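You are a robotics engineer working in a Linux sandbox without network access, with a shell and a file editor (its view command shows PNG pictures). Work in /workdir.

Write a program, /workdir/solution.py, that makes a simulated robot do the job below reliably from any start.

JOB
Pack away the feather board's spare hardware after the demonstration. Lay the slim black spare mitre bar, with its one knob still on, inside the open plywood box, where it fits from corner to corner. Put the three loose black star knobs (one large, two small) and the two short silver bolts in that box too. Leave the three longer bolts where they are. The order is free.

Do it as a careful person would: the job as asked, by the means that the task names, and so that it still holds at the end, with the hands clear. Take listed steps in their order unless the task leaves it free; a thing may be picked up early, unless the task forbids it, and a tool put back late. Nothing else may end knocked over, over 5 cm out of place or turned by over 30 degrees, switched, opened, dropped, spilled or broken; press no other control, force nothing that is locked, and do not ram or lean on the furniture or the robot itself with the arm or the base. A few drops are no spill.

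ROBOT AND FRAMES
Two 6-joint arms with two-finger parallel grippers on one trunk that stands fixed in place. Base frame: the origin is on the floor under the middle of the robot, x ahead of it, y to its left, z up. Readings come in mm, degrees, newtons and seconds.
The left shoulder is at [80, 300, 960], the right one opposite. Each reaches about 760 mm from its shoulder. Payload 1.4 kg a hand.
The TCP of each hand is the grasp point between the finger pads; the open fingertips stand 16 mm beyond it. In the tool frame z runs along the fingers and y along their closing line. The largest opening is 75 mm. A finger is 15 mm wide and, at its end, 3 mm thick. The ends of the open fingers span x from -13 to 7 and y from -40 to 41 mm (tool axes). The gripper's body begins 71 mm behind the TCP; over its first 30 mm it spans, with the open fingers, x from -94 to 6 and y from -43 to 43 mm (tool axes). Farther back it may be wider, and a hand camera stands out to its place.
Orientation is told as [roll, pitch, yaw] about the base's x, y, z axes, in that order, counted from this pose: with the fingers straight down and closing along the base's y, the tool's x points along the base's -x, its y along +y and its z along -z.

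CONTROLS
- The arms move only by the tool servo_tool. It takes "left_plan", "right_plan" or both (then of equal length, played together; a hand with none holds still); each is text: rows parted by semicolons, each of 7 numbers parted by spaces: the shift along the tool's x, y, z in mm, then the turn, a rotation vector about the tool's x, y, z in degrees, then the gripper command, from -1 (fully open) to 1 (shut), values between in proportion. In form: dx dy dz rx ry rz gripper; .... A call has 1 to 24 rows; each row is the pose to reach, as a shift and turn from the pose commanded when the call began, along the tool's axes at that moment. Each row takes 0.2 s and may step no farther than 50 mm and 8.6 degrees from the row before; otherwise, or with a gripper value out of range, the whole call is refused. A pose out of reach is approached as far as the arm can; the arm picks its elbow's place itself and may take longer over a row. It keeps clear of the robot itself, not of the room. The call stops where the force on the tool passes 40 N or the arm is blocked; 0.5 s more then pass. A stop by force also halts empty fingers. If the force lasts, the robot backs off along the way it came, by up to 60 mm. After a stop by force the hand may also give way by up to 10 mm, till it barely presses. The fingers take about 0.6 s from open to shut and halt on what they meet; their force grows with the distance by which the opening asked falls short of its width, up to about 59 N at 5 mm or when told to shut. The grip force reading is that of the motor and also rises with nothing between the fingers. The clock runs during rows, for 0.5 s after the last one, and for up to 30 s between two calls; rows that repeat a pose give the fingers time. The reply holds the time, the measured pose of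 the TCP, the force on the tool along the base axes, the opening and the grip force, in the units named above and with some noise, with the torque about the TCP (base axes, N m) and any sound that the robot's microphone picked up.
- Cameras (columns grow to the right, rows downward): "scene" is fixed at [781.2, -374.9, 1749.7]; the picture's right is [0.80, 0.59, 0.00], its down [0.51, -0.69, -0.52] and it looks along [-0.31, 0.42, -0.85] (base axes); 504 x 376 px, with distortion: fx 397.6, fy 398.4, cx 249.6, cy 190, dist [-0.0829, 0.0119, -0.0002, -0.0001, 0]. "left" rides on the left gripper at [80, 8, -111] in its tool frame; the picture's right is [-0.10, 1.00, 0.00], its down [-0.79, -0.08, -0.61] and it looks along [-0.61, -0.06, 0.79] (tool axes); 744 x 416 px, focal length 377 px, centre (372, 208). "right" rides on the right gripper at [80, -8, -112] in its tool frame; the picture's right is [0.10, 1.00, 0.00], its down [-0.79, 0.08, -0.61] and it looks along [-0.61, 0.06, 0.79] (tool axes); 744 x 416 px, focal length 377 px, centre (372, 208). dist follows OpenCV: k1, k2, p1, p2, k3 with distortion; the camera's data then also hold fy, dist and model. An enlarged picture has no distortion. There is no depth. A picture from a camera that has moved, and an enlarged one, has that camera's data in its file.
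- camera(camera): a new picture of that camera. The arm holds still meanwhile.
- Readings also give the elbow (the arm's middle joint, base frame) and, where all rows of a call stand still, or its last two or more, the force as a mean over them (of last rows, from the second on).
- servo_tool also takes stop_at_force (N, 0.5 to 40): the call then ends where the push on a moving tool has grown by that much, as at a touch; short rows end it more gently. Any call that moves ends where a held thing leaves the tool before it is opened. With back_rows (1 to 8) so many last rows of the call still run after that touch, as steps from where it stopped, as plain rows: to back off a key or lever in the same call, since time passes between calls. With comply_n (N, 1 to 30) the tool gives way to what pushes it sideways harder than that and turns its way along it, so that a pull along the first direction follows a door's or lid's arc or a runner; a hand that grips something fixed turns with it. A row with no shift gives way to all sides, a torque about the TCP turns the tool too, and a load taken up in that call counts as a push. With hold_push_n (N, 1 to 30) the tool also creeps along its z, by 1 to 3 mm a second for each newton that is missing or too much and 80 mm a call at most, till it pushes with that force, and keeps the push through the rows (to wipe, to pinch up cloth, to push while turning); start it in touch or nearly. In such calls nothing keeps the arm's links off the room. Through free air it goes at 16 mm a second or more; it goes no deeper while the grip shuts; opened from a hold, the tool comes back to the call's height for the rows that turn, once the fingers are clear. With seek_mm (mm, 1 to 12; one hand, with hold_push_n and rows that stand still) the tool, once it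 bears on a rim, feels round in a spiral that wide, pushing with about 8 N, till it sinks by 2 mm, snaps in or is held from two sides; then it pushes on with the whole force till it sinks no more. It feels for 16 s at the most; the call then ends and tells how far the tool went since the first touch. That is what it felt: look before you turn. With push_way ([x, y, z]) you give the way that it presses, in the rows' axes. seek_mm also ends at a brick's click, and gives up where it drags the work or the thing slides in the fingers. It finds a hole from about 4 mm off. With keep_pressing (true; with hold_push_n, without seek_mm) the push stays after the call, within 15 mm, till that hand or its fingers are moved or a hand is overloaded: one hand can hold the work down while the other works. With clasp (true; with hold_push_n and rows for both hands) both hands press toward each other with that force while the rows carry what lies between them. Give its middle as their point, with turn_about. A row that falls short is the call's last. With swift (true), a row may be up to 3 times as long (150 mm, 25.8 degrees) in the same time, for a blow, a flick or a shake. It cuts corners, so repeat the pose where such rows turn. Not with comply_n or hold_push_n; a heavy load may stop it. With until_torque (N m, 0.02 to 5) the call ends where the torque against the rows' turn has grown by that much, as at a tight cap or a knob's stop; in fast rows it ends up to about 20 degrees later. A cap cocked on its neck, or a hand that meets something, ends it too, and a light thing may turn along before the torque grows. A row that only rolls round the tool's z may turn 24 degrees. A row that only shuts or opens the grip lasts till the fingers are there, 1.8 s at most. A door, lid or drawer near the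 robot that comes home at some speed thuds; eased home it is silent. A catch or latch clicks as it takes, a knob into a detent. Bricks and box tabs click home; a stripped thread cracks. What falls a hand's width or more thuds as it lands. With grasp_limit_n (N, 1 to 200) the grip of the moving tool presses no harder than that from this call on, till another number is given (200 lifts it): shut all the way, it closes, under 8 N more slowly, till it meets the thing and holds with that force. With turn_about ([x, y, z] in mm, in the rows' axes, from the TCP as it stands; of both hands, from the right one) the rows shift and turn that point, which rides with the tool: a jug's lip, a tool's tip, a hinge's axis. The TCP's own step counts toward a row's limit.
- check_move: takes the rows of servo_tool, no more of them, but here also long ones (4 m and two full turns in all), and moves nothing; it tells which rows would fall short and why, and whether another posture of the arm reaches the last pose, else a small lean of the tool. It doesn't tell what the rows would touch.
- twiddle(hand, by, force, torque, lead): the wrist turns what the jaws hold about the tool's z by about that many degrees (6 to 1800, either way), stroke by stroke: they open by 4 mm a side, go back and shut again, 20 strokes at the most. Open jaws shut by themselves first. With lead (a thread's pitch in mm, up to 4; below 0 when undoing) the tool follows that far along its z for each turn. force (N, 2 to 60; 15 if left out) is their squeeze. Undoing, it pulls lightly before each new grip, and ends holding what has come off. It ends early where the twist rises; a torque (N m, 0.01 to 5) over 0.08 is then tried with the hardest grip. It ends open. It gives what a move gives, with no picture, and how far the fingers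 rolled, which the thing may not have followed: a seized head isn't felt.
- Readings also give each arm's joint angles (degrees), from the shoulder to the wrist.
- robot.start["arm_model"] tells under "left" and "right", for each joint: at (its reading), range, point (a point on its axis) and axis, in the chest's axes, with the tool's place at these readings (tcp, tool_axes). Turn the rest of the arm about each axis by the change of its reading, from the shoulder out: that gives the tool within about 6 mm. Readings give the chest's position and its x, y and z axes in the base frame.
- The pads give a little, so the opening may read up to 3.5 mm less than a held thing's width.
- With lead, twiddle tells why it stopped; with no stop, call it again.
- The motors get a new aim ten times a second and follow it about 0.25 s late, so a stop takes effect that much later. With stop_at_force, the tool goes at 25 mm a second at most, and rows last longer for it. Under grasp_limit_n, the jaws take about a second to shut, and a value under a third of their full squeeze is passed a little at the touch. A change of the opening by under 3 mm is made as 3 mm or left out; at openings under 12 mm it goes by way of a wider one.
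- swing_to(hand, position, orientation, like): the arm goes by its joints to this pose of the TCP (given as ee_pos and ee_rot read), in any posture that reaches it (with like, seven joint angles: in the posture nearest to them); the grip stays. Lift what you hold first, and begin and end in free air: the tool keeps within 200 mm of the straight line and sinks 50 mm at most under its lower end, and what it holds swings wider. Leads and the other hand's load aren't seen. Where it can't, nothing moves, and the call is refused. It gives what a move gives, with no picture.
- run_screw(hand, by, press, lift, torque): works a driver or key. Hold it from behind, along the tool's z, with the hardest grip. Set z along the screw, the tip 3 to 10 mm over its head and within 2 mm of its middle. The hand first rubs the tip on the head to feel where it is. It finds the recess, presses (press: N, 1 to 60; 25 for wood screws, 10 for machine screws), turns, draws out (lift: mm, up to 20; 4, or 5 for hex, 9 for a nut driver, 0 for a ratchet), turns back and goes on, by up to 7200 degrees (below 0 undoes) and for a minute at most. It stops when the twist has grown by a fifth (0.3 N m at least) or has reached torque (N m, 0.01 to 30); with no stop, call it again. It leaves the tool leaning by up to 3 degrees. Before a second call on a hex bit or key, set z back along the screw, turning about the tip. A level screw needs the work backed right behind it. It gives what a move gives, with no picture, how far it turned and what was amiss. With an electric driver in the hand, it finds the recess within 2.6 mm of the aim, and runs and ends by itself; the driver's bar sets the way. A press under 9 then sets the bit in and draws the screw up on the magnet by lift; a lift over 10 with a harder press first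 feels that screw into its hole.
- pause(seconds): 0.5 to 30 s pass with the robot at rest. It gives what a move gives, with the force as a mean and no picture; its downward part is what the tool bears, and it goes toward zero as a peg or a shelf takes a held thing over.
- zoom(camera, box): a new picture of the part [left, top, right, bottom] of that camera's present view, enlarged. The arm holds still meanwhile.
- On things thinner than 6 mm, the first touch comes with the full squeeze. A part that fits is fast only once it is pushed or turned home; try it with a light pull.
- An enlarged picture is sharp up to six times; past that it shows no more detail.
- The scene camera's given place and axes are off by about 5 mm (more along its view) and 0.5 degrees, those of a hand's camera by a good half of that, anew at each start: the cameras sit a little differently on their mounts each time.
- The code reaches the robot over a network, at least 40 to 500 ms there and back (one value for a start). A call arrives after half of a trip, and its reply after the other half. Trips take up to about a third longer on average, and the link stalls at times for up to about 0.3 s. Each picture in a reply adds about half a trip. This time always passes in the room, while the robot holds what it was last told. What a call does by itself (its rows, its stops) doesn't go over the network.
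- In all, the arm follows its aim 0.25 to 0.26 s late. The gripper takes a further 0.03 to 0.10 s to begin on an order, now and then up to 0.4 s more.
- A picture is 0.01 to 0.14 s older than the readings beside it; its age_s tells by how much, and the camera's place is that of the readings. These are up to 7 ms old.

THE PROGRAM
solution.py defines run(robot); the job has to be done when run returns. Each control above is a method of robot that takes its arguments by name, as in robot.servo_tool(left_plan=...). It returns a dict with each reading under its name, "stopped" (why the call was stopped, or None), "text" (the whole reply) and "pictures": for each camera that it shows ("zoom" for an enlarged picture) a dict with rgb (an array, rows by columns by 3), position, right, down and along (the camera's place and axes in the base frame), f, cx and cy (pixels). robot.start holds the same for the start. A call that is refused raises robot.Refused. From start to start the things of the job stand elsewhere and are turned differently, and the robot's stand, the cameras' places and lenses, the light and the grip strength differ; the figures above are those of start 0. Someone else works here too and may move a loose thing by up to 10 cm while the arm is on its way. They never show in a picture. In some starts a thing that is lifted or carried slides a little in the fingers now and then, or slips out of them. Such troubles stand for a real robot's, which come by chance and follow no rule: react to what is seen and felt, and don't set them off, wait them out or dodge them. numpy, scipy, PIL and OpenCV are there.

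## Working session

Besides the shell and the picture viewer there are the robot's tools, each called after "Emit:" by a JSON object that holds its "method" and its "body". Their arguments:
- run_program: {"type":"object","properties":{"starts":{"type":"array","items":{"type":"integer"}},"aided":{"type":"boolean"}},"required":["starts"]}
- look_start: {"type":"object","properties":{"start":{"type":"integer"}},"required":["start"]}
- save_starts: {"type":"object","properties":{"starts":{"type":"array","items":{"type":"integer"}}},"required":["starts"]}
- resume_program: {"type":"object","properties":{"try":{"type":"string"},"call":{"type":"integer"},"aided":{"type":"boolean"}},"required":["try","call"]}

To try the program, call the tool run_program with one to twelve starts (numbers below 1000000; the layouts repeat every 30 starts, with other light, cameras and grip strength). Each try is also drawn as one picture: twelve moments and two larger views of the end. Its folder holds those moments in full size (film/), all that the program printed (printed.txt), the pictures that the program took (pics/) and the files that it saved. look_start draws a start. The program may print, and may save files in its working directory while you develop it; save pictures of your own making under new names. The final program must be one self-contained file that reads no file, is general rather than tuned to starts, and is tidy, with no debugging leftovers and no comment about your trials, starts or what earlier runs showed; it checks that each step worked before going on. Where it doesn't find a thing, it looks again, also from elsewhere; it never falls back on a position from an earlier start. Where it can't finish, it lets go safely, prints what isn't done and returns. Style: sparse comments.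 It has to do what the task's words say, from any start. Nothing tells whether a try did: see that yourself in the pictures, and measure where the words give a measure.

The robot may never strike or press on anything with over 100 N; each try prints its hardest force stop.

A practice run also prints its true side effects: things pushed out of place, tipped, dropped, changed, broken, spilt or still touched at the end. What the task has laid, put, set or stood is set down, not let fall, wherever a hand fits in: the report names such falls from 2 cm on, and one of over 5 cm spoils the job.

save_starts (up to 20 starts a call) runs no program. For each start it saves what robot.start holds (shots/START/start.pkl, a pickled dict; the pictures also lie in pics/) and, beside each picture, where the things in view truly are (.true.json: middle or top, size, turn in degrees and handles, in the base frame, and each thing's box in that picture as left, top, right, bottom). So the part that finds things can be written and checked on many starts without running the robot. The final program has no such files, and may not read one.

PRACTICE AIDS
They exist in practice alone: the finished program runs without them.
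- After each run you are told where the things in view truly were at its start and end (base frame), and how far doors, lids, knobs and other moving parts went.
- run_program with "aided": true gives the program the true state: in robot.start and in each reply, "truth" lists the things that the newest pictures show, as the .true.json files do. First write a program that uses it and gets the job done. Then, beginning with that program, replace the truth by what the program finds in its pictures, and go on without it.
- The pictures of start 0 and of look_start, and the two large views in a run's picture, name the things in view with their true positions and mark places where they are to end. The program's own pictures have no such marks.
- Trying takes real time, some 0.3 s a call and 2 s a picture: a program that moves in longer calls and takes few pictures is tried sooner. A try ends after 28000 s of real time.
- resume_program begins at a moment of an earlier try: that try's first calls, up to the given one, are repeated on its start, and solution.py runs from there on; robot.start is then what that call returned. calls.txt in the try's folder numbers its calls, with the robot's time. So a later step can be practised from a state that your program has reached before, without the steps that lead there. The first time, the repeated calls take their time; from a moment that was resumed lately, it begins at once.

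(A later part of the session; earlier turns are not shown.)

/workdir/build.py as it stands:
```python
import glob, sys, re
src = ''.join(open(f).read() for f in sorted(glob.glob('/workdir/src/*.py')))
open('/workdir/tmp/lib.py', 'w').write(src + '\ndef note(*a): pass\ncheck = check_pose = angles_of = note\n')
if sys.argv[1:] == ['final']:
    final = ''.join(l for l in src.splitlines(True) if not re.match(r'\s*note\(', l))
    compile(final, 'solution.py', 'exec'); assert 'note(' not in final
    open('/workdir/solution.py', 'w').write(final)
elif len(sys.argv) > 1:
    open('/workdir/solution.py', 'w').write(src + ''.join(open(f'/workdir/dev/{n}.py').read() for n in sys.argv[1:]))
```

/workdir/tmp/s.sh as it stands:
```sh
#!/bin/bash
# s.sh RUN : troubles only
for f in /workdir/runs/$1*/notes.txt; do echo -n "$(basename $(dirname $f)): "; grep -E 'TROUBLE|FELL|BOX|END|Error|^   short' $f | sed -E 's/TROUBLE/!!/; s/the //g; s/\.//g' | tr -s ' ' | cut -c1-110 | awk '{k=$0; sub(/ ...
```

```bash
cd /workdir && cat src/e_job.py
```

```text
# ---------------------------------------------------------------- the room

WANTED = {'bar': 1, 'knob': 3, 'bolt': 2}
FINDERS = {'bar': (find_bars, 8), 'knob': (find_knobs, 28), 'bolt': (find_bolts, 4)}
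IN_REACH = (330, 800, -480, 520)


def spots(area, step, z):
    return at_height(np.c_[tuple(grid(np.arange(*area[:2], step), np.arange(*area[2:], step)))], z)


class Room:
    """What is known of the table. Packed things have their poses in the box's frame."""

    def __init__(self, box, board, panel):
        self.box, self.board, self.panel = box, board, panel
        self.loose, self.packed, self.other_bolts, self.snags, self.mirages = [], [], [], [], []
        x, y = board.place[:2]
        left = panel.place[1] + PANEL_HALF[1]
        self.near_edge = x - 140
        self.area = np.array([x - 150, x + 160, y - 190, left + 30])
        self.limits = self.area + [0, 90, 0, 0]
        self.fixtures = Body('rip fence and far boards', np.eye(4),
                             [(x - 220, x + 600, left + 45, left + 345, 0, TABLE_Z, 965),
                              (x + 170, x + 600, y + 40, y + 330, 0, TABLE_Z, 990)])

    def contents(self):
        return [thing.moved(self.box.pose) for thing in self.packed + self.snags]

    def missing(self, what):
        return WANTED[what] - sum(family(thing.kind) == what for thing in self.packed)

    def known(self, what):
        return [thing for thing in self.loose if family(thing.kind) == what]

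    def count(self):
        return len(self.loose) + len(self.packed)

    def in_box(self, thing):
        points = thing.moved(inverse(self.box.pose)).points()
        return (np.abs(points[:, :2]) < np.add(BOX_INNER, 8)).all() and points[:, 2].max() < 10

    def has_place_for(self, thing):
        points = thing.points()
        return (points[:, 0].mean() > self.near_edge - 20 and points[:, 2].min() < self.level(points).max() + 60
                and min(body.gap(points[None])[0] for body in (self.board, self.fixtures)) > -10)

    def stow(self, thing):
        self.packed.append(thing.moved(inverse(self.box.pose)))

    def bodies(self, but=None):
        """Everything that stands up from the table and the panel."""
        return [body for body in [self.fixtures, self.board, self.box] + self.other_bolts + self.loose + self.contents()
                if body is not but]

    def level(self, points):
        """Height of what lies under the points."""
        in_box, on_panel = ((np.abs(carry(inverse(body.pose), np.atleast_2d(points))[:, :2]) < half).all(1)
                            for body, half in ((self.box, BOX_OUTER), (self.panel, np.add(PANEL_HALF, 4))))
        return np.where(in_box, FLOOR_Z, np.where(on_panel, PANEL_Z, TABLE_Z))

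    def dropped(self, thing):
        return thing.moved(frame((0, 0, self.level(thing.place)[0] - thing.points()[:, 2].min())))

    def find(self, what, views, area, but=None, levels=(PANEL_Z, TABLE_Z)):
        """Rated things of a family on the table or the panel, best first, apart from the known ones."""
        finder, height = FINDERS[what]
        places = spots(np.clip(area, self.limits[[0, 0, 2, 2]], self.limits[[1, 1, 3, 3]]), 10, 0)
        found, edge = [], self.near_edge + (-14 if what == 'knob' else 4)
        for z in levels:
            here = places[self.level(places) == z]
            if len(here):
                hiding = above(self.bodies(but) + [self.panel] + [body for _, body in found], z + height)
                hiding.append(np.vstack(above([self.box], z + height)))
                bounds = np.c_[here.min(0) - 10, here.max(0) + 10][:2].ravel()
                clear = [view.without(hiding, 3) for view in views]
                found += [(value, body) for value, body in finder(clear, z, bounds)
                          if self.level(body.place)[0] == z and body.place[0] > edge]
        others = [thing for thing in self.known(what) if thing is not but]
        return sorted((pair for pair in found if all(apart(pair[1].pose, other.pose) > 20 for other in others)),
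                      key=lambda pair: -pair[0])

    def notice(self, what, views, area):
        """Add things of a family that the views show, leaving out what proved a mirage from afar."""
        for value, body in self.find(what, views, area):
            note('   notice', value, body.kind, body.place)
            if value < {'long bolt': 0.85, 'short bolt': 0.5}.get(body.kind, 0):
                continue
            if len(views) > 1 and any(apart(body.pose, pose) < 8 for pose in self.mirages):
                continue
            if body.kind in HOLDS and len(self.known(what)) < self.missing(what):
                self.loose.append(body)
            elif what == 'bolt':
                self.other_bolts.append(body)


def elsewhere(seen, known):
    """Whether two poses of the box differ by more than the cameras do."""
    return apart(seen, known) > 13 or abs(yaw_of(inverse(known) @ seen)) > 4


def best_rim(view, box, spread, pivot, rough=False):
    """Fit the rim near its last pose; if it is not there, wherever it has got to."""
    fits = [fit_box(view, align_box(view, box, spread, pivot) if rough else box, spread, pivot)]
    if fits[0].share < 0.8:
        for pose in [box] + search_box([view], around(box[:3, 3], 240)):
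            if apart(pose, box) < 150:
                pose = align_box(view, same_way(pose, box), np.maximum(spread, (7, 7, 4, 1, 1, 2)), pivot)
                fits.append(fit_box(view, pose, spread, pivot))
    return max(fits, key=lambda fit: fit.share * fit.count)


def find_rim(view, fixed):
    """The rim's pose, or None. Unlike the fixed camera, a hand's may look some degrees off."""
    poses = search_box([view], IN_REACH)
    if fixed:
        fits = [fit_box(view, pose, (20, 20, 20, 0.4, 0.4, 3), pose[:3, 3]) for pose in poses]
    else:
        fits = [best_rim(view, pose @ flat(0, 0, 0, yaw), (12, 12, 12, 3, 3, 4), view.pose[:3, 3], True)
                for pose in poses for yaw in (0, 90)]
    fit = max(fits, key=lambda fit: fit.share, default=None)
    return fit.pose if fit and fit.share > (0.4 if fixed else 0.8) else None


def same_way(pose, other):
    """A pose of the box, turned end for end if that brings it nearer to the other."""
    return pose @ flat(0, 0, 0, 180 * round(yaw_of(inverse(pose) @ other) / 180))


# ---------------------------------------------------------------- the job

Origin = namedtuple('Origin', 'thing move')


class Job:
    TRIES = 9

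    def __init__(self, robot):
        self.robot, self.room = robot, None
        self.arms = [Arm(robot, side) for side in ('left', 'right')]
        self.busy = self.origin = self.last_seen = None
        self.scene_error = np.eye(4)
        self.setbacks, self.lost, self.failed = 0, False, []

    # ---- getting about

    def parking(self, arm):
        side = np.sign(arm.shoulder[1])
        return frame((250, 430 * side, 1030), attitude(30 * side, 10))

    def travel(self, arm, pose, width=None):
        if self.busy not in (None, arm):
            self.park()
        self.busy = arm
        q, spare = arm.postures(pose[None])
        if spare[0] < -1.5:
            raise Trouble(f'the {arm.side} arm cannot reach')
        bodies = self.room.bodies() + [self.room.panel]
        opening = arm.opening if width is None else max(width, arm.opening)
        arm.sweep(plan_route(arm, q[0], bodies, opening, self.room.near_edge), 28 if arm.load is None else 18, width)
        return q[0]

    def come_over(self, arm, move, width=None):
        """Go to above the move's pose; a little short of it where that would stretch the arm."""
        over = shifted(move.pose, move.rise * move.way)
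        inward = unit((arm.shoulder - over[:3, 3]) * [1, 1, 0])
        options = np.array([shifted(over, short * inward) for short in (0, 7, 14)])
        arm.hover = self.travel(arm, options[np.minimum(arm.postures(options)[1], 5).argmax()], width)

    def park(self):
        if self.busy:
            self.busy.rise()
            self.travel(self.busy, self.parking(self.busy))
            self.busy = None

    def look_at(self, arm, points, height, heading=0.0):
        self.travel(arm, plan_view(arm, points, self.room.bodies(), height, heading), WIDEST)
        return arm.look()

    def failures(self, thing):
        """The arms that have failed to pick something up where the thing lies."""
        return [arm for arm, pose in self.failed if apart(pose, thing.pose) < 30]

    def arm_for(self, point, thing=None):
        """The arm on the point's side of the box, calibrated; for an awkward thing the handier one."""
        arm, far = self.arms if point[1] > self.room.box.place[1] else self.arms[::-1]
        if thing and (thing.askew or self.failures(thing)):
            arm = min(arm, far, key=lambda arm: plan_grasp(arm, thing, self.room).cost + 40 * (arm is far)
                      + 25 * self.failures(thing).count(arm))
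        if not arm.calibrated:
            self.calibrate(arm)
        return arm

    # ---- looking

    def scene(self):
        return View(self.robot.camera(camera='scene')['pictures']['scene'], self.scene_error)

    def enlarge(self, wide, area):
        """The wide view, and enlarged pieces of it that cover the area with the same brightness."""
        pixels, size, views = wide.project(spots(area, 12, PANEL_Z)), wide.size // 3, [wide]
        pixels = pixels[((pixels >= 0) & (pixels < wide.size)).all(1)]
        low, high = pixels.min(0) - 6, pixels.max(0) + 6
        counts = np.ceil((high - low - 16) / (size - 16)).astype(int).clip(1)
        for corner in zip(*grid(*map(np.linspace, low, high - size, counts))):
            left, top = corner = np.clip(corner, 0, wide.size - size).astype(int)
            if ((pixels > corner + 8) & (pixels < corner + size - 8)).all(1).sum() > 6:
                reply = self.robot.zoom(camera='scene', box=[int(v) for v in (*corner, *(corner + size))])
                piece = View(reply['pictures']['zoom'], self.scene_error)
                piece.rgb *= np.median(wide.rgb[top:top + size[1], left:left + size[0]]) / np.median(piece.rgb)
                views.append(piece)
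        return views

    def overviews(self):
        """Views of the whole table, each with whether it is the scene camera's; the hands' come last."""
        for _ in range(2):
            yield self.scene(), True
        for arm in self.arms:
            lookout = frame((290, 200 * np.sign(arm.shoulder[1]), 1130), attitude(0, 30))
            arm.sweep(arm.postures(lookout[None])[0], 32)
            view = arm.look()
            arm.sweep(arm.postures(self.parking(arm)[None])[0], 32)
            yield view, False

    def first_survey(self):
        box = board = panel = scene = None
        for view, fixed in self.overviews():
            rim = find_rim(view, fixed)
            if rim is not None and box is None:
                # The rim's known height tells the camera's error along its view.
                ray = rim[:3, 3] - view.pose[:3, 3]
                error = frame(ray * (RIM_Z - rim[2, 3]) / ray[2])
                box = Body('box', levelled(error @ rim, RIM_Z))
                if fixed:
                    self.scene_error, view.pose = error, error @ view.pose
            if fixed:
                scene = self.enlarge(view, (370, 740, -440, 480))
            elif rim is None:
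                continue
            else:
                view.pose = box.pose @ inverse(same_way(rim, box.pose)) @ view.pose
            board = board or find_board(scene if fixed else [view], (400, 900, -450, 0))
            if box and board:
                clear = view.without([np.vstack(above([box], PANEL_Z))] + board.blocks())
                if panel := find_panel(clear, (300, 1000, -100, 600), yaw_of(board.pose)):
                    break
        else:
            unseen = 'panel' if box and board else 'tall feather board' if box else 'box'
            raise Trouble(f'the {unseen} is not to be seen')
        self.room = room = Room(box, board, panel)
        for what in FINDERS:
            room.notice(what, scene[:1] if what == 'bar' else scene, room.area)
        # A long bolt half hidden by a knob looks short, so the bolts are told apart only later.
        for bolt in room.known('bolt'):
            room.loose.remove(bolt)
            room.other_bolts.append(bolt)
        note('box', check(self, box), 'board', board.place, yaw_of(board.pose), 'panel', panel.place)

    def survey(self, what):
        self.park()
        wide, area = self.scene(), self.room.limits if self.setbacks else self.room.area
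        if what == 'bolt':
            self.room.other_bolts = []
        self.room.notice(what, [wide] if what == 'bar' else self.enlarge(wide, area), area)

    def calibrate(self, arm):
        """Learn the arm's reading errors from views of the box's rim."""
        sightings = []
        for height, heading in ((1100, 0), (1030, 25), (1060, -25), (1010, 0), (1130, 10)):
            rim = carry(self.room.box.pose, sides(BOX_OUTER, 8)[0])
            view = self.look_at(arm, rim, height, heading).without(above(self.room.loose, RIM_Z), 6)
            spread = (4, 4, 4, 1, 1, 1) if sightings else (9, 9, 9, 3, 3, 3)
            fit = best_rim(view, self.room.box.pose, spread, arm.pose[:3, 3], True)
            if self.check_box():
                sightings = []
            elif fit.share > 0.75 and fit.count > 100:
                sightings.append((arm.angles, self.room.box.pose @ inverse(fit.pose) @ arm.pose))
                note('cal', arm.side, arm.pose[:3, 3], fit.share, fit.count, difference(sightings[-1][1], arm.pose))
                arm.calibrate(sightings)
                if len(sightings) == 3:
                    break
        if not sightings:
            raise Trouble(f'the {arm.side} camera does not find the box')
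        arm.calibrated = True

    def move_box(self, seen):
        box = self.room.box
        moved = elsewhere(seen, box.pose)
        if moved:
            note('BOX MOVED', box.place, seen[:3, 3])
            box.pose = levelled(seen, RIM_Z)
        return moved

    def check_box(self):
        """Follow the box with the scene camera; tells whether it has moved."""
        box = self.room.box.pose
        fit = best_rim(self.scene(), box, (5, 5, 0.3, 0.1, 0.1, 2), box[:3, 3])
        return fit.share > 0.5 and self.move_box(fit.pose)

    def sight_load(self, arm, view):
        """Measure how the bar sits in the fingers."""
        if arm.load.kind == 'bar':
            pose = arm.pose @ arm.load.pose
            fit = fit_bar(view, pose, (6, 3, 1.5, 0.5, 4, 0.3))
            note('held', fit.share, fit.count, difference(inverse(pose) @ fit.pose, np.eye(4)), arm.opening)
            if self.origin.thing.askew or fit.share < 0.45 or fit.count < 25:
                # It can slide along the pads and turn about their closing line.
                _, y, z = np.abs(arm.load.pose[1, :3])
                roll = 2 + 8 * self.origin.thing.askew
< truncated lines 310-356 >
...ef inspect(self, arm, thing):
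        """Look at a thing from near by, and around it if it is gone, until it is seen where it is expected."""
        first = thing.pose
        for heading in (0, 30, -30, 10):
            for height, radius, reach in ((110, 25, 35), (180, 90, 160)):
                points = np.vstack([thing.points(20), thing.place + prism(circle(radius), 0, 30)])
                view = self.look_at(arm, points, thing.place[2] + height + 50 * (thing.kind == 'bar'), heading)
                if seen := self.spot(view, thing, reach):
                    thing.kind, thing.solids = seen.kind, seen.solids
                    if self.reconcile(arm, thing, seen, yaw_of(seen.pose)):
                        return
                    break
        self.room.loose.remove(thing)
        self.room.mirages.append(first)
        raise Trouble(f'the {thing.kind} is not where it was seen')

    def guesses(self, kind, views):
        """Rough poses of a dark thing: where it was last, then at the lumps in the scene camera's views."""
        if self.last_seen:
            yield self.last_seen.pose
        lumps = find_lumps(views, self.room.area, 7)
        for _ in range(4):
            if len(lumps):
                rough = fit_fallen(views[:1], kind, poses_at(lumps, kind, views[0]), self.room.level)[1]
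                yield rough.pose
                distances = np.linalg.norm(lumps - rough.blocks()[1].mean(0), axis=1)
                lumps = lumps[distances > max(distances.min(), 30)]

    def examine(self, what, near=None):
        """Look for a dark thing that may lie any way, with the scene camera and from three sides with a hand's."""
        if what == 'bolt':
            return
        room, kinds = self.room, [kind for kind in HOLDS if family(kind) == what]
        self.park()
        others = room.contents() + (room.loose if what == 'knob' or self.setbacks < 3 else [])
        hiding = [block for body in [room.board, room.fixtures] + others for block in body.blocks()]

        def cleared(view):
            return view.without(hiding).past([room.box, room.panel])

        scene = [cleared(view) for view in self.enlarge(self.scene(), room.area)]
        core = np.array([[88, 0, 30], [88, 0, 0], [0, 0, 5], [-60, 0, 5]] if what == 'bar' else [[0, 0, 18]])
        for guess in [near.pose] if near else self.guesses(kinds[0], scene):
            marks = carry(guess, core)
            middle, points = marks.mean(0), np.vstack([mark + prism(circle(50), -20, 20) for mark in marks])
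            views = [min(scene[1:], key=lambda piece: np.abs(piece.project(middle) / piece.size - 0.5).max())]
            views += [cleared(self.look_at(self.arm_for(middle), points, 1100 if what == 'bar' else 1050, heading))
                      for heading in (-35, 35, 0)]
            lumps = np.vstack([marks[:1], find_lumps(views[1:], around(middle, 130), 3)])
            starts = [(kind, poses_at(lumps, kind, views[-1])) for kind in kinds]
            starts += [('bar', poses_near(guess, 'bar', (18, 18, 15, 90, 8, 10), 40000))] * (what == 'bar')
            value, thing = max((fit_fallen(views, *start, room.level) for start in starts), key=lambda pair: pair[0])
            note('examined', value, thing.kind, check_pose(self, thing.pose, thing.kind), 'in box', room.in_box(thing))
            if what == 'bar':
                plain = value > 0.2 and bar_agreement(views, thing.pose) > 0.66
            else:
                plain = value > (0.22 if room.in_box(thing) and self.setbacks > 1 else 0.27)
            if plain and room.has_place_for(thing):
                floor = room.level(thing.place)[0]
                if room.in_box(thing):
                    room.stow(thing)
                elif tilt_of(thing.pose) < 8 and abs(thing.place[2] - floor) < 8 and self.setbacks < 3:
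                    room.loose.append(Body(thing.kind, levelled(thing.pose, floor)))
                else:
                    room.loose.append(thing)
                return

    def scan(self, what):
        """Look over the table with the hands' cameras."""
        room = self.room
        x0, _, y0, y1 = room.area
        patches = [(x0 + 85, y) for y in (y0 + 90, y0 + 230, y1 - 130, y1 - 300)] + [(x0 + 260, y1 - 140)]
        if self.last_seen:
            patches.insert(0, np.clip(self.last_seen.place[:2], (x0 + 60, y0 + 60), (x0 + 200, y1 - 60)))
        for middle in patches:
            for heading in (0, 30, -30):
                if not room.known(what):
                    points = spots(around(middle, 91), 45, PANEL_Z)
                    room.notice(what, [self.look_at(self.arm_for(middle), points, 1085, heading)], room.limits)

    def search(self, what):
        """Look for one more thing of this family, which after a mishap may lie any way, also in the box."""
        room = self.room
        before, mishap = room.count(), self.lost or self.setbacks
        for way in (self.examine, self.survey, self.scan) if mishap else (self.survey, self.examine, self.scan):
            way(what)
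            if room.count() > before:
                self.lost = False
                return
        if not room.known(what):
            self.setbacks += 2
            raise Trouble(f'no {what} is to be seen')

    # ---- handling

    def aim(self, arm, thing, pose):
        """The grasp pose, set right by another look at the thing."""
        view, before = arm.look(), thing.pose
        if thing.askew:
            there, seen = refit(view.past([self.room.box, self.room.panel]), thing.kind, thing.pose, (5, 5, 5, 3, 3, 3))
            spot, found = carry(np.array([before, seen]), grip_point(thing.kind)[None])[:, 0]
            note('aim askew', there, found - spot)
            if there:
                ray = unit(spot - view.pose[:3, 3])
                arm.trim = shifted(arm.trim, np.cross(ray, np.cross(ray, found - spot)))
                return pose
        elif family(thing.kind) == 'knob':
            error = brass_offset(view, thing)
            note('aim', error)
            if np.linalg.norm(error) < 10:
                arm.trim = shifted(arm.trim, -error)
                return pose
        elif seen := self.spot(view, thing, 25):
            turned = wrap(yaw_of(seen.pose) - yaw_of(before), 180)
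            note('aim', seen.place - thing.place, turned, check(self, seen))
            bar_turn = turned * (thing.kind == 'bar')
            if self.reconcile(arm, thing, seen, yaw_of(before) + bar_turn) and abs(turned) < 25 and abs(bar_turn) < 8:
                return thing.pose @ inverse(before) @ pose
        elif thing.kind == 'short bolt':
            return pose
        raise Trouble(f'the {thing.kind} has moved')

    def pick(self, arm, thing):
        room, (narrowest, widest) = self.room, thing.widths
        move = pose, way, _, opening, cost = plan_grasp(arm, thing, room)
        note('grasp', thing.kind, check(self, thing), 'cost', round(cost), angles_of(pose), opening, arm.postures(pose[None])[1])
        if cost > 400:
            raise Trouble(f'the {arm.side} hand cannot get at the {thing.kind}')
        self.come_over(arm, move, opening)
        arm.settle(shifted(pose, 32 * way), 3)
        pose = self.aim(arm, thing, pose)
        arm.settle(shifted(pose, 30 * way))
        tips = carry(pose, fingertips(opening))
        if (tips[:, 2] - (room.level(tips) if thing.askew else thing.place[2])).min() > 2.5:
            if arm.lower(pose):
                raise Trouble(f'the fingers meet something at the {thing.kind}')
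            arm.settle(pose, 2.5)
            sink = 0
        else:
            if not arm.lower(pose, 24) or arm.pose[2, 3] > pose[2, 3] + 12:
                raise Trouble(f'the fingers do not get down beside the {thing.kind}')
            arm.rest()
            note('touched', difference(arm.pose, pose))
            arm.trim = shifted(arm.trim, [0, 0, pose[2, 3] - 0.7 - arm.pose[2, 3]])
            sink = (opening - HOLDS[thing.kind].widths[0]) / 2 * abs(pose[2, 1])
        arm.glide(shifted(arm.pose_at(arm.asked), [0, 0, -sink]), width=0, steady=True)
        arm.set_fingers(0)
        note('gripped', arm.opening, difference(arm.pose, pose))
        if not narrowest <= arm.opening <= widest:
            arm.set_fingers(opening)
            raise Trouble(f'the fingers missed the {thing.kind}')
        arm.load, self.origin = as_load(thing, arm.pose, arm.opening), Origin(thing, move._replace(pose=arm.pose))
        room.loose.remove(thing)
        arm.glide(shifted(arm.pose, 12 * way), 4)
        arm.rise()
        self.sight_load(arm, arm.look())

    def release(self, arm, opening):
        arm.relax()
        if arm.empty:
            raise Trouble(f'the {arm.load.kind} has left the fingers')
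        thing = arm.load.moved(arm.pose)
        arm.set_fingers(opening)
        arm.load = None
        return thing

    def place(self, arm):
        room, kind = self.room, arm.load.kind
        more = kind != 'bar' and room.missing('knob') > 1
        move = pose, way, _, opening, cost = plan_placing(arm, room.box, room.bodies() + [room.panel], more)
        resting = pose @ arm.load.pose
        note('placing', kind, 'cost', round(cost), angles_of(pose), (inverse(room.box.pose) @ resting)[:3, 3], arm.postures(pose[None])[1])
        if cost > 600:
            raise Trouble(f'the {arm.side} hand finds no room for the {kind}')
        self.come_over(arm, move)
        for height in (RIM_Z + 9, RIM_Z + 7):
            if self.sight_box(arm):
                raise Trouble('the box has moved')
            pose = resting @ inverse(arm.load.pose)
            arm.settle(shifted(pose, way * (height - FLOOR_Z)))
        arm.lower(pose, 4 if kind == 'short bolt' else 20)
        note('down', difference(arm.pose, pose))
        if arm.pose[2, 3] > pose[2, 3] + 16:
            if kind != 'bar':
                snag = Body('snag', levelled(resting, FLOOR_Z), [(0, 0, 0, 0, 5, 0, 20)])
                room.snags.append(snag.moved(inverse(room.box.pose)))
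            raise Trouble(f'the {kind} does not go down into the box')
        thing = self.release(arm, opening)
        thing = Body(kind, levelled(thing.pose, FLOOR_Z) if kind != 'bar' or tilt_of(thing.pose) < 20 else thing.pose)
        room.stow(thing)
        arm.rise()
        note('placed', check(self, thing))
        if kind != 'short bolt':
            self.confirm(arm, thing)

    def confirm(self, arm, thing):
        """Check that a dark thing lies where it was set down; if it is not seen there, look for it."""
        room, what = self.room, family(thing.kind)
        view = arm.look()
        if what == 'knob' and np.linalg.norm(brass_offset(view, thing)) < 13:
            return
        spread = (5, 5, 3, 25, 5, 3) if thing.askew else (5, 5, 2, 2, 2, 2 if what == 'bar' else 20)
        there, pose = refit(view.past([room.box]), thing.kind, thing.pose, spread)
        seen = Body(thing.kind, pose)
        note('confirm', there, check_pose(self, pose, thing.kind), room.in_box(seen))
        if there and room.in_box(seen):
            return
        entry, before = room.packed.pop(), room.count()
        try:
            self.examine(what, thing)
            if room.count() == before and there:
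                room.loose.append(seen)
        finally:
            if room.count() == before:
                room.packed.append(entry)

    def put_back(self, arm):
        thing, move = self.origin
        self.come_over(arm, move)
        arm.lower(move.pose, 20)
        self.release(arm, move.opening)
        self.room.loose.append(thing)
        arm.rise()

    def pack(self, what):
        """Take a thing of this family into the box, unless it turns out to lie there."""
        room = self.room
        if not (self.busy and self.busy.load):
            if self.lost or not room.known(what):
                self.search(what)
            side = self.busy.shoulder[1] if self.busy else 1
            thing = max(room.known(what), default=None, key=lambda thing: (
                len(self.failures(thing)) < 2, thing.kind == 'large knob', thing.place[1] * side))
            if thing is None:
                return
            arm = self.arm_for(thing.place, thing)
            if not thing.askew:
                self.inspect(arm, thing)
            self.check_box()
            try:
                self.pick(arm, thing)
            except Trouble:
                self.failed.append((arm, thing.pose))
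                if thing in room.loose and what != 'bolt' and (thing.askew or len(self.failures(thing)) > 1):
                    room.loose.remove(thing)
                    self.last_seen, self.lost = thing, True
                raise
        self.place(self.busy)

    def recover(self, keep):
        """Find out whether the load is still held and get the hand up; put the load back unless it is to be kept."""
        arm = self.busy
        for _ in range(3):
            try:
                if arm and arm.load:
                    arm.set_fingers(0)
                    if arm.empty:
                        self.last_seen, self.lost, arm.load = self.room.dropped(arm.load.moved(arm.pose)), True, None
                if arm:
                    arm.rise()
                    if arm.load and not keep:
                        self.put_back(arm)
                return self.check_box()
            except Trouble as trouble:
                note('TROUBLE in recovery', trouble)
                print('Setback:', trouble)

    def work(self):
        for arm in self.arms:
            arm.glide(shifted(arm.pose, [0, 0, 95]), 25)
            arm.sweep(arm.postures(self.parking(arm)[None])[0], 32)
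        self.first_survey()
        for what in WANTED:
            self.setbacks, self.lost, self.failed, self.last_seen = 0, False, [], None
            while (missing := self.room.missing(what)) and self.setbacks < self.TRIES:
                try:
                    self.pack(what)
                    self.setbacks = 0 if self.room.missing(what) < missing else self.setbacks + 1
                except (Trouble, ValueError) as trouble:
                    note('TROUBLE', trouble if isinstance(trouble, Trouble) else traceback.format_exc())
                    print('Setback:', trouble)
                    self.setbacks += 1
                    self.recover(self.setbacks not in (4, self.TRIES))
        self.park()


def run(robot):
    job = Job(robot)
    try:
        job.work()
    except Trouble as trouble:
        note('TROUBLE at the top', trouble)
        print('Stopped:', trouble)
    missing = {what: job.room.missing(what) if job.room else count for what, count in WANTED.items()}
    left = ', '.join(f'{count} {what}' + 's' * (count > 1) for what, count in missing.items() if count)
    note('END', left)
    if left:
        print(f'Not done, not seen to be in the box: {left}.')
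    else:
        print('The bar, three knobs and two short bolts are in the box.')
```

```bash
cd /workdir && python3 build.py rec main && grep -h -A1 'placing' runs/05[5]*/notes.txt runs/04[0-9]*/notes.txt | grep down | awk '{print}' | head -5; sed -n 1,208p src/c_arm.py
```

```text
# ---------------------------------------------------------------- the arms

class Trouble(Exception):
    """A step did not go as planned."""


class Arm:
    """Postures q are joint readings plus calibrated offsets; poses are true ones."""

    ELBOW_STRAIGHT = 24.0

    def __init__(self, robot, side):
        self.robot, self.side = robot, side
        self.chain = Chain(robot.start['arm_model'][side], robot.start['chest position'])
        self.shoulder = self.chain.points[0]
        self.limits = self.chain.limits + [2.5, -2.5]
        self.offsets, self.sag, self.play = np.zeros((3, 6))
        self.friction = np.array([0.2, 0.65, 0.4, 0.35, 0.25, 0.3])
        self.base, self.trim = np.eye(4), np.eye(4)
        self.width, self.load, self.calibrated = WIDEST, None, False
        self.read(robot.start)
        self.aim, self.asked, self.hover = self.angles, self.angles, None
        to_tool = inverse(self.chain.pose(self.angles))
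        self.eye = View(robot.start['pictures'][side], to_tool).without(hand_blocks(WIDEST), 7)

    def read(self, reply):
        self.angles = np.array(reply[self.side + '_joint angles'], float)[self.chain.joints]
        self.opening = reply[self.side + '_opening']

    @property
    def q(self):
        return self.angles + self.offsets

    @property
    def pose(self):
        return self.pose_at(self.q)

    @property
    def empty(self):
        return self.opening < 2.5

    def pose_at(self, q):
        return self.trim @ self.chain.pose(q)

    def bearing(self, point):
        """Distance and heading of a point from the shoulder."""
        x, y = np.moveaxis(np.asarray(point)[..., :2] - self.shoulder[:2], -1, 0)
        return np.hypot(x, y), np.degrees(np.arctan2(y, x))

    def postures(self, poses, seed=None):
        """Postures for poses, and how many degrees each has to spare (below 0: out of reach)."""
        if seed is None:
            seed = np.tile([0.0, 50, 65, 50, 90, 0], (len(poses), 1))
            seed[:, 0] = self.bearing(poses[:, :3, 3])[1] * self.chain.axes[0, 2]
        q, solved = self.chain.solve(inverse(self.trim) @ poses, seed)
        angles = q - self.offsets
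        spare = np.minimum(angles - self.limits[:, 0], self.limits[:, 1] - angles).min(1)
        # Near the straight elbow a degree gives little reach, so the reach counts instead.
        reach = 200 * (np.cos(np.radians(self.ELBOW_STRAIGHT / 2)) - np.cos(np.radians(angles[:, 2].clip(0) / 2)))
        return q, np.where(solved, np.minimum(spare, reach), -30.0)

    def cloud(self, q, opening, load=None, step=6):
        """Points on the hand and its load for each posture."""
        links = self.trim @ self.chain.links(q)
        shut, parting = hand_cloud(step)
        tool = links[:, 5] @ self.chain.tool
        parts = [carry(tool, shut + parting * np.reshape(opening, (-1, 1, 1))),
                 carry(links[:, 4] @ self.chain.tool, WRIST_MOTOR)]
        if load is not None:
            parts.append(carry(tool @ load.pose, load.cloud(step + 1)))
        return np.concatenate(parts, 1).astype(np.float32)

    def follow(self, path, width=None, steady=False):
        """Play postures as rows, leading each joint by its sag and friction, which are learnt on the way.

        A steady move may meet something: it goes on from the posture last asked for and learns nothing.
        """
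        self.width = self.width if width is None else width
        for first in range(0, len(path), 20):
            self.asked, before, aims = self.asked if steady else self.q, self.angles, []
            for q in path[first:first + 20]:
                self.play = np.clip(self.play + (q - self.asked) / 0.15, -1, 1)
                aims.append(q - self.offsets + self.sag + self.friction * self.play)
                self.asked = q
            self.send(aims)
            if not steady and self.angles[2] > self.ELBOW_STRAIGHT + 5:
                slack = self.aim - self.angles
                sliding = (np.abs(self.play) > 0.99) & (np.abs(self.angles - before) > 0.15)
                surprise = slack - self.sag - np.where(sliding, self.friction * self.play,
                                                       np.clip(slack - self.sag, -self.friction, self.friction))
                self.sag += 0.45 * surprise.clip(-1.5, 1.5)
                self.friction = np.clip(self.friction + 0.2 * surprise * self.play * sliding, 0.1, 1.2)
                self.play = np.clip((slack - self.sag) / self.friction, -1, 1)

    def send(self, aims):
        first = difference(self.chain.pose(aims[0]), self.chain.pose(self.aim)).reshape(2, 3)
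        count = int((np.linalg.norm(first, axis=1) / [45, 8]).max())
        aims = [*np.linspace(self.aim, aims[0], count + 2)[1:-1], *aims]
        rows = difference(inverse(self.chain.pose(self.aim)) @ self.chain.pose(np.array(aims)), np.eye(4))
        grip = 1 - 2 * self.width / WIDEST
        plan = '; '.join(' '.join(f'{value:.3f}' for value in (*row, grip)) for row in rows)
        try:
            reply = self.robot.servo_tool(**{self.side + '_plan': plan})
        except self.robot.Refused as refusal:
            raise Trouble(f'a move of the {self.side} arm was refused: {refusal}') from None
        self.read(reply)
        self.aim = aims[-1]
        if reply['stopped'] or 'out of reach' in reply['text']:
            self.aim, self.asked, self.play = self.angles + self.sag, self.q, np.zeros(6)
            note('   short', reply['text'][:200].replace('\n', ' '))
        if reply['stopped']:
            raise Trouble(reply['stopped'])

    def set_fingers(self, width):
        self.width = width
        self.send([self.aim] * 3)

    def sweep(self, waypoints, stride, width=None):
        """Go through postures along straight lines in joint space."""
        path, last = [], self.q
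        for q in waypoints:
            steps = self.chain.pose(np.linspace(last, q, 13))
            steps = np.linalg.norm(difference(steps[1:], steps[:-1]).reshape(-1, 2, 3), axis=2)
            count = int(np.ceil(12 * (steps / [stride, 5.5]).max() + 1e-3))
            path.extend(np.linspace(last, q, count + 1)[1:])
            last = q
        self.follow(path, width)

    def glide(self, goal, stride=12.0, width=None, steady=False):
        """Move the tool in a straight line."""
        start = self.pose_at(self.asked) if steady else self.pose
        way = difference(goal, start)
        count = int(np.ceil(max(np.linalg.norm(way[:3]) / stride, np.linalg.norm(way[3:]) / 4, 1)))
        path, spare = self.postures(nudged(start, np.linspace(0, way, count + 1)[1:], start[:3, 3]), self.q)
        if spare.min() < -2.5:
            raise Trouble(f'the {self.side} arm cannot reach')
        self.follow(path, width, steady)

    def settle(self, goal, within=2.2, stride=12.0, width=None):
        self.glide(goal, stride, width)
        for _ in range(2):
            if np.linalg.norm(difference(goal, self.pose)[:3]) > within:
                self.glide(goal)
        if np.linalg.norm(difference(goal, self.pose)[:3]) > 12:
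            raise Trouble(f'the {self.side} arm does not get to its place')

    def step_down(self, goal):
        """Tells by how much the hand fell short of the step."""
        lag = self.pose[2, 3] - self.pose_at(self.asked)[2, 3]
        self.glide(goal, 6.0, steady=True)
        note('   step', difference(self.pose, goal)[:3], self.pose[2, 3] - goal[2, 3] - lag)
        return self.pose[2, 3] - goal[2, 3] - lag

    def touch(self, depth):
        """Feel downward by at most depth; tells whether something bears the hand."""
        behind = 0
        for _ in range(depth // 4):
            missed = self.step_down(shifted(self.pose_at(self.asked), [0, 0, -4]))
            behind = max(behind + missed, 0)
            if behind > 5 and missed > 2.5 or behind > 11:
                return True
        return False

    def lower(self, goal, beyond=0):
        """Go down to the goal in steps and feel beyond it; tells whether something bears the hand."""
        start = self.pose_at(self.asked)
        count = int(np.ceil(np.linalg.norm(goal[:3, 3] - start[:3, 3]) / 16))
        for share in np.linspace(0, 1, count + 1)[1:]:
            if self.step_down(nudged(start, share * difference(goal, start), start[:3, 3])) > 6 and self.touch(8):
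                return True
        return self.touch(beyond)

    def rise(self):
        """Return to where the last descent began."""
        if self.hover is not None and self.pose[2, 3] < self.pose_at(self.hover)[2, 3] - 8:
            self.glide(self.pose_at(self.hover))
        self.hover, self.trim = None, self.base

    def relax(self, share=0.0):
        """Stop pressing, without moving; a share of the lead against friction may stay."""
        self.asked, self.play = self.q, share * self.play
        self.send([self.angles + self.sag + self.friction * self.play])

    def rest(self):
        """Ease off after a touch, but stay on the surface."""
        height = self.pose[2, 3]
        self.relax(0.6)
        for _ in range(2):
            if self.pose[2, 3] > height + 1:
                self.step_down(shifted(self.pose_at(self.asked), [0, 0, -3]))

    def look(self):
        picture = self.robot.camera(camera=self.side)['pictures'][self.side]
        view = View(picture, self.pose @ inverse(self.chain.pose(self.angles)))
        return view.without([carry(self.pose, block) for block in hand_blocks(self.opening)], 7)

    def calibrate(self, sightings):
        """Fit joint offsets and a shift to pairs of joint readings and true tool poses."""
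        angles, poses = map(np.array, zip(*sightings))

        def misfit(x):
            error = difference(shifted(self.chain.pose(angles + x[:6]), x[6:]), poses)
            return np.r_[(error / [2, 2, 2, 0.3, 0.3, 0.3]).ravel(), x[:6] / 2, x[6:] / [5, 5, 2]]

        x = least_squares(misfit, np.zeros(9), loss='soft_l1', f_scale=1.5).x
        self.offsets, self.base, self.trim = x[:6], frame(x[6:]), frame(x[6:])
```

Emit:
{"method": "run_program", "body": {"starts": [329], "aided": true}}

```text
start 329: the program ran to its end; ended at 498 s after 320 calls; force stops 0; side effects: none; picture: runs/056_start329/film.png
truly, at the start (base frame, mm): spare mitre bar middle [639.0, 227.0, 918.0], turned 144.0 degrees; plywood box top [635.0, 35.0, 875.0], turned -91.0 degrees; large star knob middle [627.0, 310.0, 905.0], turned 110.0 degrees; plywood box middle [635.0, 35.0, 901.0], turned -91.0 degrees; small four-lobed knob middle [651.0, -208.0, 883.0], turned -2.0 degrees; small four-lobed knob middle [591.0, 402.0, 903.0], turned 85.0 degrees; short hex bolt middle [512.0, 203.0, 894.0], turned 179.0 degrees; short hex bolt middle [502.0, -118.0, 874.0], turned -180.0 degrees; threaded star knob middle [568.0, 278.0, 918.0], turned 144.0 degrees; walnut panel middle [677.0, 308.0, 880.0], turned 88.0 degrees; hex bolt middle [685.0, 283.0, 894.0], turned -94.0 degrees; hex bolt middle [702.0, 310.0, 894.0], turned -102.0 degrees; tall board far knob middle [620.0, -127.0, 1013.0], turned to 0.0 degrees (shut 0.0, open 270.0); hex bolt middle [708.0, 330.0, 894.0], turned -116.0 degrees; tall board comb middle [746.0, -162.0, 939.0], slid to 0.0 (shut 0.0, open 9.0); tall black feather board middle [747.0, -127.0, 944.0], turned -180.0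 degrees
truly, at the end (base frame, mm): spare mitre bar middle [644.0, 37.0, 903.0], turned 124.0 degrees; plywood box top [635.0, 37.0, 875.0], turned -91.0 degrees; large star knob middle [642.0, -11.0, 890.0], turned 132.0 degrees; plywood box middle [635.0, 37.0, 901.0], turned -91.0 degrees; small four-lobed knob middle [610.0, 51.0, 888.0], turned -35.0 degrees; small four-lobed knob middle [680.0, 76.0, 888.0], turned 41.0 degrees; short hex bolt middle [691.0, 29.0, 880.0], turned 169.0 degrees; short hex bolt middle [655.0, 53.0, 885.0], turned -104.0 degrees; fence lock lever middle [327.0, 538.0, 772.0], turned to -0.0 degrees (shut 0.0, open 70.0)
truly, parts that move: tall board far knob turns from 0 (shut) to 270 (open) degrees: 0 at the start, 0 to 0 on the way, 0 at the end; tall board comb slides from 0 (shut) to 9 (open) mm: 0 at the start, 0 to 0 on the way, 0 at the end; hold-down arm turns from 0 (shut) to 60 (open) degrees: -0 at the start, -0 to -0 on the way, -0 at the end; fence lock lever turns from 0 (shut) to 70 (open) degrees: -0 at the start, -0 to -0 on the way, -0 at the end; tall board side knob turns from 0 (shut) to 270 (open) degrees: 0 at the start, 0 to 0 on the way, 0 at the end; flat board far knob turns from 0 (shut) to 270 (open) degrees: 0 at the start, 0 to 0 on the way, 0 at the end; small board magnet knob turns from 0 (shut) to 180 (open) degrees: -0 at the start, -0 to -0 on the way, -0 at the end; small magnetic board comb slides from 0 (shut) to 8 (open) mm: -0 at the start, -0 to -0 on the way, -0 at the end
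Setback: stopped in row 8 (left hand): the held thing left the tool; the commanded pose is now the measured one
Setback: the large knob has moved
The bar, three knobs and two short bolts are in the box.
```

```bash
cd /workdir && bash tmp/s.sh 056; grep -E 'placing|down|placed|confirm' runs/056_start329/notes.txt | cut -c1-200
```

```text
056_start329: [41] !! stopped in row 8 (left hand): held thing left tool; commanded pose is now measured one; [106] !! large knob has moved; [320] END ; 
[78] placing bar cost 30 [-55.  48.   4.] [ -2.3  -8.4 -50.7] [19.8]
[96] down [ 0.4 -1.2 -2.2 -0.7 -1.1 -0.1]
[99] placed [643.  30. 875.] yaw 124 err [-1.5 -6.6] true yaw 124 tilt 0 z [875.0, 931.0]
[100] confirm True [646.  31. 903.] tilt 0/0 err [ 2. -6. -0.] knob [ 2. -6. -0.] True
[129] placing large knob cost 24 [-11.  45.  -4.] [-46.6  12.2 -55.8] [13.7]
[143] down [ 4.2 -1.8 -3.  -0.8 -1.3  0.1]
[146] placed [625. -14. 875.] yaw 41 err [-15.7  -3.4] true yaw 132 tilt 0 z [875.0, 905.0]
[165] placing small knob cost 19 [-4. 46.  4.] [ 42.1 -35.6 -57.3] [7.]
[179] down [ 3.3 -2.6  6.9 -0.5 -1.8  0.2]
[182] placed [675.  70. 875.] yaw -4 err [-5.  -5.6] true yaw 41 tilt 0 z [875.0, 902.0]
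[213] placing small knob cost 53 [12. 45. 10.] [  9.4  37.3 -45.8] [10.]
[228] down [ 4.   2.9 -8.   0.9 -0.8 -0. ]
[231] placed [601.  50. 875.] yaw 0 err [-9.1 -1.5] true yaw -35 tilt 0 z [875.0, 902.0]
[264] placing short bolt cost 32 [-88.  34.  35.] [-10.5 -50.3 -43.6] [7.]
[275] down [-1.7 -0.1 -6.5  0.   0.3 -0.3]
[278] placed [683.  23. 875.] yaw 85 err [-8.1 -5.7] true yaw 169 tilt 96 z [870.0, 890.0]
[300] placing short bolt cost 53 [ 3. 58.  8.] [  9.7 -16.4 -38.1] [8.2]
[315] down [ 0.8  0.7 -0.8  0.3 -0.3 -0.1]
[318] placed [651.  44. 875.] yaw 177 err [-4.1 -9.1] true yaw -104 tilt 114 z [872.0, 897.0]
```

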